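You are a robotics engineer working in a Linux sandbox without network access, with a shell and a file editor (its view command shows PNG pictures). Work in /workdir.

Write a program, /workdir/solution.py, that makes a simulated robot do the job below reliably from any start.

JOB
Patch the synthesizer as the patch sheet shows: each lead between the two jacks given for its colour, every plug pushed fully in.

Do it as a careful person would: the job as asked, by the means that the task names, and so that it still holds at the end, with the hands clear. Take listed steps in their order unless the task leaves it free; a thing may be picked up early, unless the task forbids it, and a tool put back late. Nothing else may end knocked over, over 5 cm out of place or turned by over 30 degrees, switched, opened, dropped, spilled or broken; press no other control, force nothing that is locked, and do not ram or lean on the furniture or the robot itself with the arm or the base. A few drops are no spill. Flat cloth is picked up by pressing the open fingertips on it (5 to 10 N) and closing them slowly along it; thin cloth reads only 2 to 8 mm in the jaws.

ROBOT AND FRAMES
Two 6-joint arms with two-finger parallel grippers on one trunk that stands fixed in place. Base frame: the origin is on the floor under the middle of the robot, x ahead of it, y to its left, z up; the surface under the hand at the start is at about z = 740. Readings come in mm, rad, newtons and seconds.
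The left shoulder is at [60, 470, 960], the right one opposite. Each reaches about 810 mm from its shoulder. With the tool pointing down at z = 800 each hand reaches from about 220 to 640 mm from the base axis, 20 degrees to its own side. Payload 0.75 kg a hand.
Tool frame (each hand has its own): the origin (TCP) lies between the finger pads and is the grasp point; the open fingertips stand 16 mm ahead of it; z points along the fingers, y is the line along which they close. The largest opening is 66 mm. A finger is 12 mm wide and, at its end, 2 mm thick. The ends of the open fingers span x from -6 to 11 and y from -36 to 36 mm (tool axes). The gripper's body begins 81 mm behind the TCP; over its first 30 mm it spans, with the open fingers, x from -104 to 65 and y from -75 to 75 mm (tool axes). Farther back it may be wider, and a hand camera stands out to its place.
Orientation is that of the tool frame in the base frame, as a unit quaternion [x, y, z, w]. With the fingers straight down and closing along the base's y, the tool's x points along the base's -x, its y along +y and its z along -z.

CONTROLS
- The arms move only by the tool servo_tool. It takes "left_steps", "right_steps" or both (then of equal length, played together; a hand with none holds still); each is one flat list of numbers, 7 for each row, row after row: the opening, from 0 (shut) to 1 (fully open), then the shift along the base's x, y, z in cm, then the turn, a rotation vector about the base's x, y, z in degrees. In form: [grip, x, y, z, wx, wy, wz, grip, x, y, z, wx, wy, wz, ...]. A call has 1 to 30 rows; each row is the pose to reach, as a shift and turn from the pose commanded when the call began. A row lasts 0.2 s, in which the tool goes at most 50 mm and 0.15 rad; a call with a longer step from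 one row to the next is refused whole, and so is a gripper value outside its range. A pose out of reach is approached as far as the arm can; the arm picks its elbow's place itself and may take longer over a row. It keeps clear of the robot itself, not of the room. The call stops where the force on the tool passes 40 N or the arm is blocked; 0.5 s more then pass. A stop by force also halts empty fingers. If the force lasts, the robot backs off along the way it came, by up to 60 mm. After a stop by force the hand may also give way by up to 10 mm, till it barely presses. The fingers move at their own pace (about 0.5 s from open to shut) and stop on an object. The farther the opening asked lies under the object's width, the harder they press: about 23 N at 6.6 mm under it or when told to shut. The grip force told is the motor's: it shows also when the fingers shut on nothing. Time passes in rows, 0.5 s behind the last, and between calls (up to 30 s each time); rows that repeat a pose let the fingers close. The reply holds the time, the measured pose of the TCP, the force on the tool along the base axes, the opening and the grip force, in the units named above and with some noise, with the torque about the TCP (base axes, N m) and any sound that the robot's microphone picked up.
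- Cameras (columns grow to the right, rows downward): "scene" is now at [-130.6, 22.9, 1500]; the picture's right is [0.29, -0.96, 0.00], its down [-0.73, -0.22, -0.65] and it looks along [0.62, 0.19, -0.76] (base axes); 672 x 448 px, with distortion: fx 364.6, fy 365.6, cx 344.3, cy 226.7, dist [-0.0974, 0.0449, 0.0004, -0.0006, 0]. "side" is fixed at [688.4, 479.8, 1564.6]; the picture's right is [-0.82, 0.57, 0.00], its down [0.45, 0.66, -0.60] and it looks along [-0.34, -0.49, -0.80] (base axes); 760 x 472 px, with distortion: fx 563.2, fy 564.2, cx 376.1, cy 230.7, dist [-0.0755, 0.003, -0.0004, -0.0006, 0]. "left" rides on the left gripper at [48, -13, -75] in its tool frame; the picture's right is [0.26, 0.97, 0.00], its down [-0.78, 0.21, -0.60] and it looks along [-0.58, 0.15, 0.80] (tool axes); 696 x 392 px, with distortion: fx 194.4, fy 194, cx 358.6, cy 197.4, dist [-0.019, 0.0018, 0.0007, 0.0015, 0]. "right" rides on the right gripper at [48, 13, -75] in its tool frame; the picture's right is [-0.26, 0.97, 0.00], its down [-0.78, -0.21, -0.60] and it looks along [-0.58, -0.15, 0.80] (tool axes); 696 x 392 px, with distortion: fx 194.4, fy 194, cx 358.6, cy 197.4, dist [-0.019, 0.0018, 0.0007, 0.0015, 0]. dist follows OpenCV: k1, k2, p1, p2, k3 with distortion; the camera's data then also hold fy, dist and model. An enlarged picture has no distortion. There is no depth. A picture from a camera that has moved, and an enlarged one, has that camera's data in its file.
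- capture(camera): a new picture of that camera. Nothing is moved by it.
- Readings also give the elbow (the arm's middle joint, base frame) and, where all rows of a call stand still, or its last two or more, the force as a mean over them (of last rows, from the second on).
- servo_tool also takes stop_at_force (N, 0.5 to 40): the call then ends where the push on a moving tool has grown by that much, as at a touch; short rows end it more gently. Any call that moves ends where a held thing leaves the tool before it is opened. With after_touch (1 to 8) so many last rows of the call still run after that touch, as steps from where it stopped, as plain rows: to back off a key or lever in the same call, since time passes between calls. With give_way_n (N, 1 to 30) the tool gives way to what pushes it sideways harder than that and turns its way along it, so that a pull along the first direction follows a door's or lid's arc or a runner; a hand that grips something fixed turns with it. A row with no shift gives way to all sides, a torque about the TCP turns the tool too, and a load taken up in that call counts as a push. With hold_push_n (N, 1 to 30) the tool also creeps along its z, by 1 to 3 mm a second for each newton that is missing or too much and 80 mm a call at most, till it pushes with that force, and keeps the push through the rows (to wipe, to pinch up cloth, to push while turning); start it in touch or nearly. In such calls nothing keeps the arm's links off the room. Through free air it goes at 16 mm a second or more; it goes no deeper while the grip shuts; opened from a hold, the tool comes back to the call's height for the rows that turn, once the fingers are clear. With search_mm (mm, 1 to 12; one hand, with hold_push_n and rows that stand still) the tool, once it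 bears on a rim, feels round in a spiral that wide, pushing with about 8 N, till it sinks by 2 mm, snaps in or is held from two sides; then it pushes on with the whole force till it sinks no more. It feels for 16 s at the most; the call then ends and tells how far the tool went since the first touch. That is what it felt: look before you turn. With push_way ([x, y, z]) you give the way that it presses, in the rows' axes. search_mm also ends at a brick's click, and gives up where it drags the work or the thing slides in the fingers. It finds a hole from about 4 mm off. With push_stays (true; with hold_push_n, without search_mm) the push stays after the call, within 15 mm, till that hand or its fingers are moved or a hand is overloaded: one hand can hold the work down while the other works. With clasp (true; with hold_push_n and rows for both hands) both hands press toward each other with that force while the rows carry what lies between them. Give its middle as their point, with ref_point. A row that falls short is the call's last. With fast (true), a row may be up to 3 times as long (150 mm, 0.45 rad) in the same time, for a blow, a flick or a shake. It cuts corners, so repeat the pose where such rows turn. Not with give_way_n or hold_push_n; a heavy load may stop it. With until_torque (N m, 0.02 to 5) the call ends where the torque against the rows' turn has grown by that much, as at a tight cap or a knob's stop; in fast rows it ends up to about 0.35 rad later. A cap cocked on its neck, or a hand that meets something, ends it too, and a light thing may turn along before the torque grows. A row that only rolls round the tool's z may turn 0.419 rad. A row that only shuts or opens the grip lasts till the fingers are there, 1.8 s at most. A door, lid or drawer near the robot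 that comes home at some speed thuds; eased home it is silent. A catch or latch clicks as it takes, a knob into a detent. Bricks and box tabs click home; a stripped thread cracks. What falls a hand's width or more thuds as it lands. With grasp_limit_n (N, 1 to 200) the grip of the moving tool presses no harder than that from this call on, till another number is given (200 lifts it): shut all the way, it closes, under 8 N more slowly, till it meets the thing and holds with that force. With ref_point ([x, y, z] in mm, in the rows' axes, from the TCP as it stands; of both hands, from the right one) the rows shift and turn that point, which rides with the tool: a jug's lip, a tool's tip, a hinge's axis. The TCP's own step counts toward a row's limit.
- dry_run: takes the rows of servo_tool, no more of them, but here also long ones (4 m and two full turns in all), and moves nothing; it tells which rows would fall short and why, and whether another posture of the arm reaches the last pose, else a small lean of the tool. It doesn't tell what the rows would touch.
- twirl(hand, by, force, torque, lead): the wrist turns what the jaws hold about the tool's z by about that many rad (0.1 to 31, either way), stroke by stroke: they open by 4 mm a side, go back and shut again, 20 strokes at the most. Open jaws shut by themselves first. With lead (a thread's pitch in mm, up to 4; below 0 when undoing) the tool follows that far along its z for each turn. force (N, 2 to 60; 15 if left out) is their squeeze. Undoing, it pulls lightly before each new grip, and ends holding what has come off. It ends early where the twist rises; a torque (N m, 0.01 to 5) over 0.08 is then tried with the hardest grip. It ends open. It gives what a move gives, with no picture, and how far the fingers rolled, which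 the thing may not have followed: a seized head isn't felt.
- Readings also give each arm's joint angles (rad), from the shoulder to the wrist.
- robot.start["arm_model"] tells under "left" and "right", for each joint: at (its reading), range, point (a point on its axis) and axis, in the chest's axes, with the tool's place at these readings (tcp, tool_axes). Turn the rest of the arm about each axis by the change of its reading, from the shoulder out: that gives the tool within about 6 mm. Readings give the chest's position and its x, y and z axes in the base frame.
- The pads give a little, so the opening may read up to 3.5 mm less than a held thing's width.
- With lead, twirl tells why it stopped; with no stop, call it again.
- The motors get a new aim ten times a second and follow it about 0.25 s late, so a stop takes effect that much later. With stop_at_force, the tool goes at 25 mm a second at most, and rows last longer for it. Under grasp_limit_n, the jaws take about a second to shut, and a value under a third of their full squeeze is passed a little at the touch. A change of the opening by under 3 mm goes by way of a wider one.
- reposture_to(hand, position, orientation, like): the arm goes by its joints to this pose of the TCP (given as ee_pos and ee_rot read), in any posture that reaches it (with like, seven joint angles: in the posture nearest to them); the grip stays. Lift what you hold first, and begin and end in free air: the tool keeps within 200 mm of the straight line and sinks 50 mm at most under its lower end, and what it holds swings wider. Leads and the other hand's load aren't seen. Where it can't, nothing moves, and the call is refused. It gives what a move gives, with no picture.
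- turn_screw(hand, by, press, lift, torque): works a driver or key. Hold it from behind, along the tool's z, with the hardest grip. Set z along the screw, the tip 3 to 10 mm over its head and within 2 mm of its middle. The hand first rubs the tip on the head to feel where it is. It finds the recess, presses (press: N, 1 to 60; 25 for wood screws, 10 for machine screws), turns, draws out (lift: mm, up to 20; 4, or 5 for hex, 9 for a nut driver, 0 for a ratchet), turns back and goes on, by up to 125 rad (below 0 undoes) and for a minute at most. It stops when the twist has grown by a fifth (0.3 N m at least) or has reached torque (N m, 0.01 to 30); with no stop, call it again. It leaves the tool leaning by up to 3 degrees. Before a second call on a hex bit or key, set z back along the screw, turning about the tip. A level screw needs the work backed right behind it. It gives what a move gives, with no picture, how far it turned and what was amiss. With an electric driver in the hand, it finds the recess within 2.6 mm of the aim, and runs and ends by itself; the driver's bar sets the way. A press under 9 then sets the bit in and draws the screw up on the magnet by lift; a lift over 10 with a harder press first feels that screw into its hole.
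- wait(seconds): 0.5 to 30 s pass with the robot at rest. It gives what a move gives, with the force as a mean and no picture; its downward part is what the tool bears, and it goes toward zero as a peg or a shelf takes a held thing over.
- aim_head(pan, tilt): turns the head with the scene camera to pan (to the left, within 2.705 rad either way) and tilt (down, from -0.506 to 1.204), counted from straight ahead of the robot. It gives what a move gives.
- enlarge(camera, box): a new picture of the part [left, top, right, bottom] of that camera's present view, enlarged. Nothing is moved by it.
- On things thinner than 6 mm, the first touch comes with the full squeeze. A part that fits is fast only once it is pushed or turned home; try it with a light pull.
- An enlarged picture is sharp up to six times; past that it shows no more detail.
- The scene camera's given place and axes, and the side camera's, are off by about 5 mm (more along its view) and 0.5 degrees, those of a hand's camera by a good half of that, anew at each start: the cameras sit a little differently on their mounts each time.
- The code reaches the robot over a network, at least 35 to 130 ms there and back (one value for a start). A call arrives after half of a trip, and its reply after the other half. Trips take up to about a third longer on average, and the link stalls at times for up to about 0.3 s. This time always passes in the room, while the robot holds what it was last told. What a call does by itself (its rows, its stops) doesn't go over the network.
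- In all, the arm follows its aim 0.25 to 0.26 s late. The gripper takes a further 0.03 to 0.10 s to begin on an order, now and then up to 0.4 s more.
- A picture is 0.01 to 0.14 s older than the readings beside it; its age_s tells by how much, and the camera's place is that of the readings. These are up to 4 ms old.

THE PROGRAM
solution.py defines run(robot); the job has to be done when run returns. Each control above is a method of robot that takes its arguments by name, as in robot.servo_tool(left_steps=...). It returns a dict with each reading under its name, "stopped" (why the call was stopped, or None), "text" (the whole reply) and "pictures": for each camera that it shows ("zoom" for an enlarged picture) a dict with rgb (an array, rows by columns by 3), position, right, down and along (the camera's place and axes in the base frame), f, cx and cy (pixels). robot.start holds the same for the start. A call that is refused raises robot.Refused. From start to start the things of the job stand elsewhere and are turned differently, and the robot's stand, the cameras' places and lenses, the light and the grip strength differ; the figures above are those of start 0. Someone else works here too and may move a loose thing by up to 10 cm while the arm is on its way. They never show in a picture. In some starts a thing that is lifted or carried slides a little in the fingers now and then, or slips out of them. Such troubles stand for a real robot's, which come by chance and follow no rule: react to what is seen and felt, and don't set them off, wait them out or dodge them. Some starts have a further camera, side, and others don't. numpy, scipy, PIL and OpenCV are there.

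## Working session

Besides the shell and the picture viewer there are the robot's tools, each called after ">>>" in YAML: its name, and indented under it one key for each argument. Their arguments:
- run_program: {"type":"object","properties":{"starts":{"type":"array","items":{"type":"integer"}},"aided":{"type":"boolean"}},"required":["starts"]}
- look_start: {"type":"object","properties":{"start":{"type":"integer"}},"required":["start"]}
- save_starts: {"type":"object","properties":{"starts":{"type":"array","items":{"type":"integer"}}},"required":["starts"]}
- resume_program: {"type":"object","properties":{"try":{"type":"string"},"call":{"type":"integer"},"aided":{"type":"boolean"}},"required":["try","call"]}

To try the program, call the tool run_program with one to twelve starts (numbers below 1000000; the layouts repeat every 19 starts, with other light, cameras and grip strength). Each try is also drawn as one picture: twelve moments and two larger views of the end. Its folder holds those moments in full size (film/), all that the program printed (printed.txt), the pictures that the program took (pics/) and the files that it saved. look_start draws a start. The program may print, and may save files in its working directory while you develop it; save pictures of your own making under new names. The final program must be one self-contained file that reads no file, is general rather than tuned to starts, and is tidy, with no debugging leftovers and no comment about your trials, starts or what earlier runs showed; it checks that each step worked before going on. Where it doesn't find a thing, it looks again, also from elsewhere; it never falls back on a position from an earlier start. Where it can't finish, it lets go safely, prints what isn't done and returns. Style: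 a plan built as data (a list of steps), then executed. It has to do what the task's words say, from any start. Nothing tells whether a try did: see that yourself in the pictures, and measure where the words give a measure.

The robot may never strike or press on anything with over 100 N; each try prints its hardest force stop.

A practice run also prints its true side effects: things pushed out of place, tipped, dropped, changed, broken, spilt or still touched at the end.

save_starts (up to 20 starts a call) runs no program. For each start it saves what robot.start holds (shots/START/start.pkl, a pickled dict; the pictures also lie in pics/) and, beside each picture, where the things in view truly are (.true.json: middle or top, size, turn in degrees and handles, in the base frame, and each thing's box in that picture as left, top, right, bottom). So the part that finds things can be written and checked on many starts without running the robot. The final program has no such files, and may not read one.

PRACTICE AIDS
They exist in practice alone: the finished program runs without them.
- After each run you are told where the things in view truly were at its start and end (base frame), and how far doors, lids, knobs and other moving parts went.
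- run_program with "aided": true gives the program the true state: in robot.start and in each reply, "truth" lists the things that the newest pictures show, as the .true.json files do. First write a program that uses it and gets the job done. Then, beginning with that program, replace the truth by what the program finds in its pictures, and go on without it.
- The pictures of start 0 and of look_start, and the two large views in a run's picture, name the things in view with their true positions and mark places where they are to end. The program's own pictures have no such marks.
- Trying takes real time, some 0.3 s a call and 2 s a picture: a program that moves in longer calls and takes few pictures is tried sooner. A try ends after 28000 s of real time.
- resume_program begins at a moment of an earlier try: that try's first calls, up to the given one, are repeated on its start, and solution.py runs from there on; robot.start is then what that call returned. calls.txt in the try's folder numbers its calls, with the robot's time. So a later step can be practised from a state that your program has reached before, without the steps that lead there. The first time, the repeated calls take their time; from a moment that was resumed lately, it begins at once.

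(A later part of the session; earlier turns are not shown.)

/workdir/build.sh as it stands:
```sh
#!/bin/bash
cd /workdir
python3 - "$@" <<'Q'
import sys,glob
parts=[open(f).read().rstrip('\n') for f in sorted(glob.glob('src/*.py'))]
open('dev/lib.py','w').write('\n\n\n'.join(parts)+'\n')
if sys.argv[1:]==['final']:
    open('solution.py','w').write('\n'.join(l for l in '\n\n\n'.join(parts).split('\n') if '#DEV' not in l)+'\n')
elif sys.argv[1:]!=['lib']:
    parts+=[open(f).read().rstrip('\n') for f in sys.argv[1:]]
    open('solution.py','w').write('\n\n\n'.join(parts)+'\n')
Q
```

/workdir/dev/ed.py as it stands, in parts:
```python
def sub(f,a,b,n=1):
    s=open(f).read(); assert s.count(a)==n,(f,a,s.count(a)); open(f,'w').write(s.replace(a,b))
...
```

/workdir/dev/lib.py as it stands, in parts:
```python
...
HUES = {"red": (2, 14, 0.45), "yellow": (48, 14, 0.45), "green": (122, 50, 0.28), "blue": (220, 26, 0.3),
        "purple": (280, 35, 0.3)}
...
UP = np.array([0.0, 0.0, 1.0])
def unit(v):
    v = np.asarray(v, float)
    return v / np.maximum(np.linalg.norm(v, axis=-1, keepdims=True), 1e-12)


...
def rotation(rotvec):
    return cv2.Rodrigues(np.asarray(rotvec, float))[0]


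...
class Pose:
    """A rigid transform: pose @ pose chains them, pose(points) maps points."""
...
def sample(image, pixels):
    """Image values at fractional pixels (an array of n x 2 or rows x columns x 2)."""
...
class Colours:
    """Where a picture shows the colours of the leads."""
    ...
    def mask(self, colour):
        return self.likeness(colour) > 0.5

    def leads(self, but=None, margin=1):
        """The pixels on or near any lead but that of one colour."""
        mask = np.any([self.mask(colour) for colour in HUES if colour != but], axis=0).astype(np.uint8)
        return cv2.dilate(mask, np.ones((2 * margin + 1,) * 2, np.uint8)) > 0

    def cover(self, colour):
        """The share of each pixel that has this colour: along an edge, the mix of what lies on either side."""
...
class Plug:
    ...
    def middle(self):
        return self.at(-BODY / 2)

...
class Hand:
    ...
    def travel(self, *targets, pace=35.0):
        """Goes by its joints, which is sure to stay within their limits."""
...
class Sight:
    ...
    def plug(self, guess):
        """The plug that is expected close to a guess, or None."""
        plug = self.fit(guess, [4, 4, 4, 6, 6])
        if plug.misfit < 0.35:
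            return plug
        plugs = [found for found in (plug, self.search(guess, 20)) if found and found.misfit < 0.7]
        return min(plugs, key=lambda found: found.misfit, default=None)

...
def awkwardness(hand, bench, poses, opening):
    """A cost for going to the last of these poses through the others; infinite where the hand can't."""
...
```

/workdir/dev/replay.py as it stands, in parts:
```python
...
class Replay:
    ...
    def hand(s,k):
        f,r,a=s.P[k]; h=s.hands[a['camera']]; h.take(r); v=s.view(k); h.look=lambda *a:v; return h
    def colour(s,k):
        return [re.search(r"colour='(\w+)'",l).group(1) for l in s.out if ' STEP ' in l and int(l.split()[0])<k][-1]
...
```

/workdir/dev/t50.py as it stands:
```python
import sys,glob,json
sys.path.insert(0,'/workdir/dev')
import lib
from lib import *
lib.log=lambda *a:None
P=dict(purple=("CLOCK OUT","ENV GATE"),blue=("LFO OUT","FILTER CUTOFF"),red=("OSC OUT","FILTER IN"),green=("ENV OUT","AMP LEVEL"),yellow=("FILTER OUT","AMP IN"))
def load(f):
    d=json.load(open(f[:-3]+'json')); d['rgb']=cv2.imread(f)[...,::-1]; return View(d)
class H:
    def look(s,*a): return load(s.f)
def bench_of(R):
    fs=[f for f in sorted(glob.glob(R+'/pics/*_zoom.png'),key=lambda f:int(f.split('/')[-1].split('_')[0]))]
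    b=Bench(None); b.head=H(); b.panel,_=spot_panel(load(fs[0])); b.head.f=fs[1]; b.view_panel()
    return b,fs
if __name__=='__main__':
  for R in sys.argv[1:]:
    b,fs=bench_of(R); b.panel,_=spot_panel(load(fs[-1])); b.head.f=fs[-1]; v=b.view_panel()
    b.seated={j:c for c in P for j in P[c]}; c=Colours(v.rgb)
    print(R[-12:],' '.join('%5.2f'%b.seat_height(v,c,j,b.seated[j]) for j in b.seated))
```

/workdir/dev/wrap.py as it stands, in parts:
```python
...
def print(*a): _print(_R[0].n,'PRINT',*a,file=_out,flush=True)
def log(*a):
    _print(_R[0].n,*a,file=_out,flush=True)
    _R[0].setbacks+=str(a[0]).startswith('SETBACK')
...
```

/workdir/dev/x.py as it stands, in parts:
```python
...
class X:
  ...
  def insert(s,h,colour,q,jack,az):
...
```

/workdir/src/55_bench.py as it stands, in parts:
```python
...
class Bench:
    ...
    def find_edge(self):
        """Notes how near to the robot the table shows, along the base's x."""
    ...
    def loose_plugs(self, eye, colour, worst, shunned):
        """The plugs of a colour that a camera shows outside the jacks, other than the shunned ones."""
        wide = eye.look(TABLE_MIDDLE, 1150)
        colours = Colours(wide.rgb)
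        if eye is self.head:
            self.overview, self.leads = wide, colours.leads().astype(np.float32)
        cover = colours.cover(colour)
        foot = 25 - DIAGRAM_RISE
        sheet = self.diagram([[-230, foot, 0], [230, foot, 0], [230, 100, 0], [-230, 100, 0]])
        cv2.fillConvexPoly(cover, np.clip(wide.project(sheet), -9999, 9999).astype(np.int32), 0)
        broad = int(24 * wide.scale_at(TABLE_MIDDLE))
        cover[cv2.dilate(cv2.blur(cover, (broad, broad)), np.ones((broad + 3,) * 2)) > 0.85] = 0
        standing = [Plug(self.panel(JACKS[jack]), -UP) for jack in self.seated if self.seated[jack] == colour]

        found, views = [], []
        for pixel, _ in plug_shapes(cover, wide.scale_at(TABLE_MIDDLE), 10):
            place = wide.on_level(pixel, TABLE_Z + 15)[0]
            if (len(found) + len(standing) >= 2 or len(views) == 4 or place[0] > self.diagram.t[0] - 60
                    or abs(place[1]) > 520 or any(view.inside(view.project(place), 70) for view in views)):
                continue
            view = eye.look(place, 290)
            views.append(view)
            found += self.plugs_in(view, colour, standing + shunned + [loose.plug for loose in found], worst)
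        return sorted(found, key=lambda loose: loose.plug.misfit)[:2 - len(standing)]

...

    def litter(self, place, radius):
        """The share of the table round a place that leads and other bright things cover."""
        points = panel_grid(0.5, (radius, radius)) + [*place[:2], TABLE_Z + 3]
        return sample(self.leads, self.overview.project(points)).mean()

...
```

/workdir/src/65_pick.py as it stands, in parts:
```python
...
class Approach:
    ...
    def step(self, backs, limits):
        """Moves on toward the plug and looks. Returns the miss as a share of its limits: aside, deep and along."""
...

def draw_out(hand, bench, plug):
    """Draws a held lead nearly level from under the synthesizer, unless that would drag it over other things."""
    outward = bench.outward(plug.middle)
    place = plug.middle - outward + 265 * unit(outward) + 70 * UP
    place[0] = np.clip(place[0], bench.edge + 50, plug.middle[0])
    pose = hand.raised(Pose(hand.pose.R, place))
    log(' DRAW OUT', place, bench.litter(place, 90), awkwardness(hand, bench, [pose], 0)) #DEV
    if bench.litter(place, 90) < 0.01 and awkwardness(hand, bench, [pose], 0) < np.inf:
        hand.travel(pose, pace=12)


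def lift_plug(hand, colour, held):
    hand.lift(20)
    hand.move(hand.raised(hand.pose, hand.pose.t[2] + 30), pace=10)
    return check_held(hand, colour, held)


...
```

```bash
cd /workdir && cat dev/show.sh; awk '($1>=496 && $1<=513) || ($1>=556 && $1<=570) || ($1>=294 && $1<=306)' runs/051_start118/out.txt | cut -c1-200; awk '($1>=205 && $1<=221)' runs/051_start205/out.txt | cut -c1-200
```

```text
#!/bin/bash
awk -v a=$2 -v b=$3 '$1>=a && $1<=b' /workdir/runs/$1/out.txt | grep -v "seat \|stances\|panel agree\|heard: " | sed 's/  */ /g; s/\[ /[/g; s/ \]/]/g; s/(the readings.*//' | cut -c1-${4:-150}
295    search [(0.25, 10, 5), (0.25, 9, 5), (0.26, 2, 7), (0.17, 27, 27), (0.17, 26, 28), (0.19, 25, 30)]
295  found [ 4.1  2.8 -0.9] h-67d2 0.26
297  back 20 miss [ 1.8 -0.5 -0.4] tilt 33.9 0.7 fit 0.12 F [-1.3 -2.3  0.9] z 744.4
299  back 0 miss [ 5.5  2.9 -1.8] tilt 34.7 2.0 fit 0.12 F [1.4 0.  2.6] z 744.5
301  back 0 miss [ 5.7  0.8 -2.2] tilt 35.4 -1.1 fit 0.1 F [-0.5 -3.8  3.6] z 744.6
303    search [(0.11, 0, 7), (0.11, 0, 7), (0.11, 0, 6), (0.18, 14, 20), (0.19, 14, 20), (0.19, 14, 21)]
303  back 0 miss [ 5.6  1.6 -2. ] tilt 35.3 -0.4 fit 0.11 F [ 3.1  5.1 -1.4] z 743.9
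305  back 0 miss [ 5.5 -0.8 -2.7] tilt 42.4 -1.2 fit 0.19 F [ 2.8  5.8 -2.2] z 746.5
306  closed 20.3 [ 1.   2.4 -1.2]
306 PRINT Setback: the fingers did not close on the yellow plug alone
306 SETBACK the fingers did not close on the yellow plug alone T[313 -88 745]h-67d0 T[319 -68 745]h-82d0
503   panel agree 70 [ 0.4 -2.8  3.3]
503   seat CLOCK OUT [-0.   0.   0.3] 0.39
503   seat ENV GATE [ 0.  -0.  -0.3] 0.37
503   seat LFO OUT [ 0.1 -0.   0.4] 0.39
503   seat FILTER CUTOFF [-0.   0.  -0.5] 0.35
503   seat OSC OUT [0.1 0.  0.4] 0.29
503   seat FILTER IN [-0.2  0.  -0.4] 0.43
503   seat FILTER OUT [0.1 0.  0.6] 0.46
503   seat AMP IN [-0.  -0.  -0.8] 0.27
503 STEP Step(colour='green', jacks=('ENV OUT', 'AMP LEVEL'), ends=1) real 1950 robot 751.5 at 03:05:05
505   cand [298.1   6.6 745.2] h-60d-1 0.24
505   cand [344.9  -3.  745. ] h-107d2 0.24
505   cand [283.3  28.5 744.8] h-57d1 0.88
505  eye scene [0.0, 0.0] truth T[349 -17 746]h-109d0 T[302  -7 746]h-60d0
505  stances left {'ENV OUT': (1.1, -15)}
505  stances right {'ENV OUT': (0.3, 5), 'AMP LEVEL': (0.7, 15)}
505  stances left {'ENV OUT': (1.1, -15)}
505  stances left {'ENV OUT': (1.1, -20)}
505  choice left [344.9  -3.  745. ] h-107d2 tilt 35 [-1.   0.3  0. ] 0.6 ENV OUT
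507    search [(0.16, 9, 4), (0.16, 8, 4), (0.16, 12, 4), (0.68, 11, 75), (0.68, 9, 110), (0.65, 9, 85)]
507  found [-3.  -1.3  1.6] h-108d-6 0.16
509  back 20 miss [-1.4 -1.6 -0.6] tilt 33.6 0.1 fit 0.1 F [-2.3  2.8  1.1] z 747.8
511  back 0 miss [-0.9  0.9  1. ] tilt 34.7 0.3 fit 0.1 F [-2.4  4.1  2.2] z 747.5
512     servo_tool ['stopped in row 1 (left hand): the force on the tool passed its limit at 40 N (the readings are from after the stop); the commanded pose is now the measured one']
512 PRINT Setback: stopped in row 1 (left hand): the force on the tool passed its limit at 40 N (the readings are from after the stop); the commanded pose is now the measured one
512 SETBACK stopped in row 1 (left hand): the force on the tool passed its limit at 40 N (the readings are from after the stop); the commanded pose is now the measured one T[349 -17 746]h-109d0 T[302 
560   panel agree 64 [ 0.4 -2.8  3.3]
560   seat CLOCK OUT [-0.   0.   0.3] 0.4
560   seat ENV GATE [ 0.1 -0.  -0.3] 0.37
560   seat LFO OUT [ 0.  -0.   0.1] 0.42
560   seat FILTER CUTOFF [-0.   0.  -0.5] 0.35
560   seat OSC OUT [0.1 0.  0.4] 0.29
560   seat FILTER IN [-0.2  0.  -0.4] 0.45
560   seat FILTER OUT [0.1 0.  0.6] 0.47
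560   seat AMP IN [-0.  -0.  -0.8] 0.28
560   seat ENV OUT [0.2 0.  0.7] 0.4
560 STEP Step(colour='green', jacks=('ENV OUT', 'AMP LEVEL'), ends=2) real 2087 robot 837.8 at 03:07:21
562   cand [369.5 -27.7 749.3] h-121d16 0.21
562  eye scene [0.0] truth T[458 -74 803]h-164d89 T[377 -42 747]h-134d6
562  stances left {}
562  stances right {'AMP LEVEL': (0.7, 15)}
562  stances left {}
562  stances right {'AMP LEVEL': (0.6, 10)}
562  choice right [369.5 -27.7 749.3] h-121d16 tilt 25 [-0.8  0.6 -0.2] 4.1 AMP LEVEL
564    search [(0.19, 10, 10), (0.19, 9, 11), (0.35, 35, 12), (0.6, 23, 195), (0.59, 23, 164), (0.64, 35, 140)]
564  found [6.4 2.6 0.8] h-127d8 0.19
566  back 20 miss [-1.4  2.4 -1.9] tilt 21.7 0.2 fit 0.12 F [-3.3 -6.   0.5] z 745.7
568  back 0 miss [-1.  -0.5  1. ] tilt 21.1 0.6 fit 0.1 F [ -8.1 -10.1   7.4] z 748.6
568 PRINT Setback: the right hand can't reach
568 SETBACK the right hand can't reach T[458 -74 803]h-164d89 T[377 -42 747]h-134d6
208   panel agree 78 [-0.3 -1.4  1.5]
208   seat CLOCK OUT [ 0.1  0.  -0. ] 0.4
208   seat ENV GATE [-0.  -0.  -0.5] 0.41
208   seat LFO OUT [ 0.1  0.  -0.1] 0.33
208   seat FILTER CUTOFF [-0.1  0.  -0.6] 0.52
208   seat OSC OUT [0.1 0.  0.1] 0.28
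208 STEP Step(colour='red', jacks=('OSC OUT', 'FILTER IN'), ends=2) real 733 robot 321.4 at 02:44:46
210   cand [ 401.9 -223.4  745.1] h-94d1 0.17
210   cand [ 404.8 -203.1  746.3] h-91d20 0.56
210  eye scene [0.44] truth T[498 -28 803]h159d90 T[ 394 -222  746]h-96d3
210  stances left {}
210  stances right {'FILTER IN': (1.7, 5)}
210  stances right {'FILTER IN': (0.6, 5)}
210  choice right [ 401.9 -223.4  745.1] h-94d1 tilt 30 [-1.   0.1  0. ] 1.0 FILTER IN
212    search [(0.2, 4, 1), (0.2, 4, 1), (0.24, 15, 4)]
212  found [-0.2  0.4  0.4] h-94d-4 0.2
214  back 20 miss [-0.8 -0.1 -0.2] tilt 33.4 -0.0 fit 0.17 F [ 0.1 -0.2  2. ] z 745.7
216  back 0 miss [3.5 3.9 0.7] tilt 32.6 2.5 fit 0.16 F [-1.5  0.1 17.8] z 751.7
218  back 0 miss [ 3.5 -0.6  1.2] tilt 31.9 -0.3 fit 0.16 F [-3.2 -2.4  8.4] z 756.6
220  back 0 miss [ 0.9 -0.2  0.3] tilt 32.5 -2.0 fit 0.14 F [-1.2 -0.7  3.9] z 756.6
221  closed 0.0 [-1.7 -2.   5.2]
221 PRINT Setback: the fingers did not close on the red plug alone
221 SETBACK the fingers did not close on the red plug alone T[498 -28 803]h159d90 T[ 394 -222  746]h-96d3
```

```bash
cd /workdir && python3 - <<'E'
import sys; sys.path.insert(0,'dev')
from ed import sub
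s=open('src/65_pick.py').read()
a=s.index('def draw_out'); b=s.index('def lift_plug')
s=s[:a]+'''def draw_out(hand, bench, colour, plug):
    """Draws a held lead nearly level from under the synthesizer, unless that would drag it over other things."""
    outward = bench.outward(plug.middle)
    for turn in np.radians((0, 15, -15, 30, -30, 45, -45)):
        place = plug.middle - outward + 265 * rotation(turn * UP) @ unit(outward) + 70 * UP
        pose = Pose(hand.pose.R, place)
        log(' DRAW OUT', place, bench.litter((plug.middle + place) / 2, 120, but=colour)) #DEV
        if (bench.edge + 50 < place[0] < plug.middle[0] + 30 and awkwardness(hand, bench, [pose], 0) < np.inf
                and bench.litter((plug.middle + place) / 2, 120, but=colour) < 0.003):
            hand.travel(pose, pace=12)
            log(' DRAWN') #DEV
            return


'''+s[b:]
open('src/65_pick.py','w').write(s)
sub('src/55_bench.py','''            self.overview, self.leads = wide, colours.leads().astype(np.float32)
''','''            self.overview, self.leads = wide, {but: colours.leads(but).astype(np.float32) for but in (None, colour)}
''',1)
sub('src/55_bench.py','''    def litter(self, place, radius):
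        """The share of the table round a place that leads and other bright things cover."""''','''    def litter(self, place, radius, but=None):
        """The share of the table round a place that leads and other bright things cover, but those of one colour."""''',1)
sub('src/55_bench.py','sample(self.leads, self','sample(self.leads[but], self',1)
E
./build.sh lib
cat > dev/t53.py <<'E'
import sys; sys.path.insert(0,'/workdir/dev')
from t50 import *
C={4:[('yellow',(355,-261)),('yellow',(319,-236)),('green',(474,-316)),('green',(450,-279))],7:[('red',(416,296)),('red',(456,304)),('red',(350,240))],11:[('purple',(370,-188)),('purple',(327,-178))],12:[('red',(406,294)),('red',(447,309))],15:[('green',(464,-349)),('green',(447,-309))],17:[('green',(412,-358)),('green',(387,-322))]}
for R in sys.argv[1:]:
    b,fs=bench_of(R); n=int(R.split('start')[1]); b.head.f=fs[2]; b.find_edge(); w=load(fs[2]); c=Colours(w.rgb); b.overview=w
    for col,p in C[n%19]:
        order=['purple','blue','red','yellow','green']; gone=order[:order.index(col)+1]
        b.leads={col:cv2.dilate(np.any([c.mask(k) for k in HUES if k!=col and (k not in gone or p[1]>0)]+[c.mask('red')&False],0).astype(np.uint8),np.ones((3,3))).astype(np.float32)}
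        m=np.array([*p,745.]); o=b.outward(m); out=[]
        for turn in np.radians((0,15,-15,30,-30,45,-45)):
            place=m-o+265*rotation(turn*UP)@unit(o)+70*UP
            out.append('%.3f'%b.litter((m+place)/2,120,col) if b.edge+50<place[0]<m[0]+30 else '  -  ')
        print(n,col,p,round(b.edge),*out)
E
python3 dev/t53.py runs/044_start{213,216,220,221} runs/042_start{205,207,202} runs/034_start{118,140}
```

```text
213 yellow (355, -261) 222   -   0.001   -   0.016   -     -     -  
213 yellow (319, -236) 222   -     -     -     -     -     -     -  
213 green (474, -316) 222 0.000   -   0.000   -   0.000   -     -  
213 green (450, -279) 222 0.000 0.000 0.000   -   0.000   -     -  
216 red (416, 296) 216 0.221 0.185   -   0.137   -     -     -  
216 red (456, 304) 216 0.210 0.221   -   0.196   -   0.128   -  
216 red (350, 240) 216   -     -     -     -     -     -     -  
220 purple (370, -188) 217 0.000   -   0.000   -     -     -     -  
220 purple (327, -178) 217   -   0.000   -     -     -     -     -  
221 red (406, 294) 229 0.200 0.147   -     -     -     -     -  
221 red (447, 309) 229 0.232 0.213   -   0.153   -     -     -  
205 green (464, -349) 247 0.000 0.000 0.000   -   0.000   -     -  
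205 green (447, -309) 247 0.000 0.000   -   0.000   -     -     -  
207 green (412, -358) 215 0.000   -   0.000   -   0.000   -     -  
207 green (387, -322) 215 0.000   -   0.000   -     -     -     -  
202 red (406, 294) 225 0.169 0.123   -     -     -     -     -  
202 red (447, 309) 225 0.227 0.179   -   0.125   -     -     -  
118 yellow (355, -261) 220   -   0.007   -   0.024   -     -     -  
118 yellow (319, -236) 220   -     -     -     -     -   0.000   -  
118 green (474, -316) 220 0.000   -   0.000   -   0.000   -   0.000
118 green (450, -279) 220 0.000 0.000 0.000   -   0.000   -     -  
140 red (416, 296) 219 0.223 0.178   -   0.123   -     -     -  
140 red (456, 304) 219 0.219 0.227   -   0.183   -   0.113   -  
140 red (350, 240) 219   -     -     -     -     -     -     -  
```

```bash
cd /workdir && python3 - <<'E'
s=open('src/65_pick.py').read()
a=s.index('def draw_out'); b=s.index('def lift_plug')
s=s[:a]+'''def draw_out(hand, bench, colour, plug):
    """Draws a held lead nearly level from under the synthesizer, unless that would drag it over other things."""
    outward, length = bench.outward(plug.middle), 265
    foot = plug.middle - outward
    x = np.clip(length * unit(outward)[0], bench.edge + 50 - foot[0], 0)
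    y = np.copysign(np.sqrt(max(length ** 2 - x ** 2, 0)), foot[1] - bench.panel.t[1])
    pose = Pose(hand.pose.R, foot + [x, y, 70])
    litter = bench.litter((plug.middle + pose.t) / 2, 100, but=colour)
    log(' DRAW OUT', pose.t, litter, awkwardness(hand, bench, [pose], 0)) #DEV
    if litter < 0.005 and awkwardness(hand, bench, [pose], 0) < np.inf:
        hand.travel(pose, pace=12)


'''+s[b:]
open('src/65_pick.py','w').write(s)
s=open('src/80_job.py').read().replace('draw_out(hand, bench, plug)','draw_out(hand, bench, step.colour, plug)'); open('src/80_job.py','w').write(s)
s=open('dev/t53.py').read()
a=s.index('        for turn in'); b=s.index('        print(n,')
s=s[:a]+'''        foot=m-o; x=np.clip(265*unit(o)[0],b.edge+50-foot[0],0); y=np.copysign(np.sqrt(265**2-x*x),foot[1]-b.panel.t[1]); place=foot+[x,y,70]
        out=[place.round(),'%.3f'%b.litter((m+place)/2,100,col)]
'''+s[b:]
open('dev/t53.py','w').write(s)
E
./build.sh final; python3 dev/t53.py runs/044_start{213,216,220,221} runs/034_start{118,137,140}; python3 dev/names.py; awk 'length>120' solution.py
```

```text
213 yellow (355, -261) 222 [ 272. -449.  815.] 0.000
213 yellow (319, -236) 222 [ 272. -449.  815.] 0.000
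213 green (474, -316) 222 [ 436. -494.  815.] 0.000
213 green (450, -279) 222 [ 405. -488.  815.] 0.000
216 red (416, 296) 216 [416. 511. 815.] 0.278
216 red (456, 304) 216 [456. 510. 815.] 0.299
216 red (350, 240) 216 [266. 467. 815.] 0.038
220 purple (370, -188) 217 [ 336. -346.  815.] 0.000
220 purple (327, -178) 217 [ 267. -320.  815.] 0.000
221 red (406, 294) 229 [372. 455. 815.] 0.188
221 red (447, 309) 229 [414. 464. 815.] 0.269
118 yellow (355, -261) 220 [ 270. -439.  815.] 0.000
118 yellow (319, -236) 220 [ 270. -439.  815.] 0.000
118 green (474, -316) 220 [ 438. -485.  815.] 0.000
118 green (450, -279) 220 [ 407. -478.  815.] 0.000
137 yellow (355, -261) 234 [ 284. -452.  815.] 0.000
137 yellow (319, -236) 234 [ 284. -452.  815.] 0.000
137 green (474, -316) 234 [ 436. -495.  815.] 0.000
137 green (450, -279) 234 [ 405. -488.  815.] 0.000
140 red (416, 296) 219 [416. 515. 815.] 0.256
140 red (456, 304) 219 [456. 515. 815.] 0.289
140 red (350, 240) 219 [269. 464. 815.] 0.031
```

```bash
cd /workdir && cp -r src src_052 && cp solution.py src_052/solution_final.txt && ./build.sh final && diff solution.py src_052/solution_final.txt && wc solution.py && cat dev/verify.py && cat dev/track.py
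```

```text
 1976 11853 96093 solution.py
import numpy as np, itertools, sys
sys.path.insert(0,'/workdir/dev')
from lib import JACKS, MODULE_X
P=dict(red=("OSC OUT","FILTER IN"),blue=("LFO OUT","FILTER CUTOFF"),yellow=("FILTER OUT","AMP IN"),green=("ENV OUT","AMP LEVEL"),purple=("CLOCK OUT","ENV GATE"))
K=dict(clock=(MODULE_X[0],46),lfo=(MODULE_X[1],46),osc=(MODULE_X[2],46),env=(MODULE_X[3],46),filter=(MODULE_X[4],46),amp=(MODULE_X[5],46),synth=(0,0))
def check(n,ref,at,pts):
    pts=np.array(pts,float).reshape(5,2,2)
    B=np.vstack([p[np.argsort(-p[:,1])] for p in pts]); A=np.array([JACKS[j][:2] for c in P for j in P[c]])
    U,_,Vt=np.linalg.svd((B-B.mean(0)).T@(A-A.mean(0))); R=U@np.diag([1,np.linalg.det(U@Vt)])@Vt; t=B.mean(0)-R@A.mean(0)
    r=np.linalg.norm(A@R.T+t-B,axis=1).max()
    print(n,'worst plug-to-jack %.1f mm'%r,'synth',t.round(),'yaw %.1f'%np.degrees(np.arctan2(R[1,0],R[0,0])),'moved at',ref, '%.0f mm'%np.linalg.norm(R@K[ref]+t-at) if ref else '')
for l in sys.stdin:
    w=l.split()
    if w: check(w[0],None if w[1]=='-' else w[1],[float(x) for x in w[2:4]],w[4:])
import sys; sys.path.insert(0,'/workdir/dev')
from t50 import *
for R in sys.argv[1:]:
    b,fs=bench_of(R); calls=[l.split()[0] for l in open(R+'/calls.txt') if 'enlarge' in l]
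    v0=load(fs[1]); last=b.panel; out=[]
    for n,f in zip(calls,fs):
        d=json.load(open(f[:-3]+'json'))
        if np.linalg.norm(np.array(d['position'])-v0.pose.t)<5 and abs(d['f']/v0.focal[0]-1)<0.08:
            b.head.f=f
            if b.view_panel() is None:
                b.panel,_=spot_panel(load(f)); b.view_panel()
            ends=np.linalg.norm(b.panel([[-182,0,0],[0,0,0],[182,0,0]])-last([[-182,0,0],[0,0,0],[182,0,0]]),axis=1)
            out.append(n+(f'[{f.split("/")[-1][:3]} {(b.panel.t-last.t)[:2].round()} ends {ends.round()}]' if ends.max()>2 else '')); last=b.panel
    print(R,' '.join(out))
```

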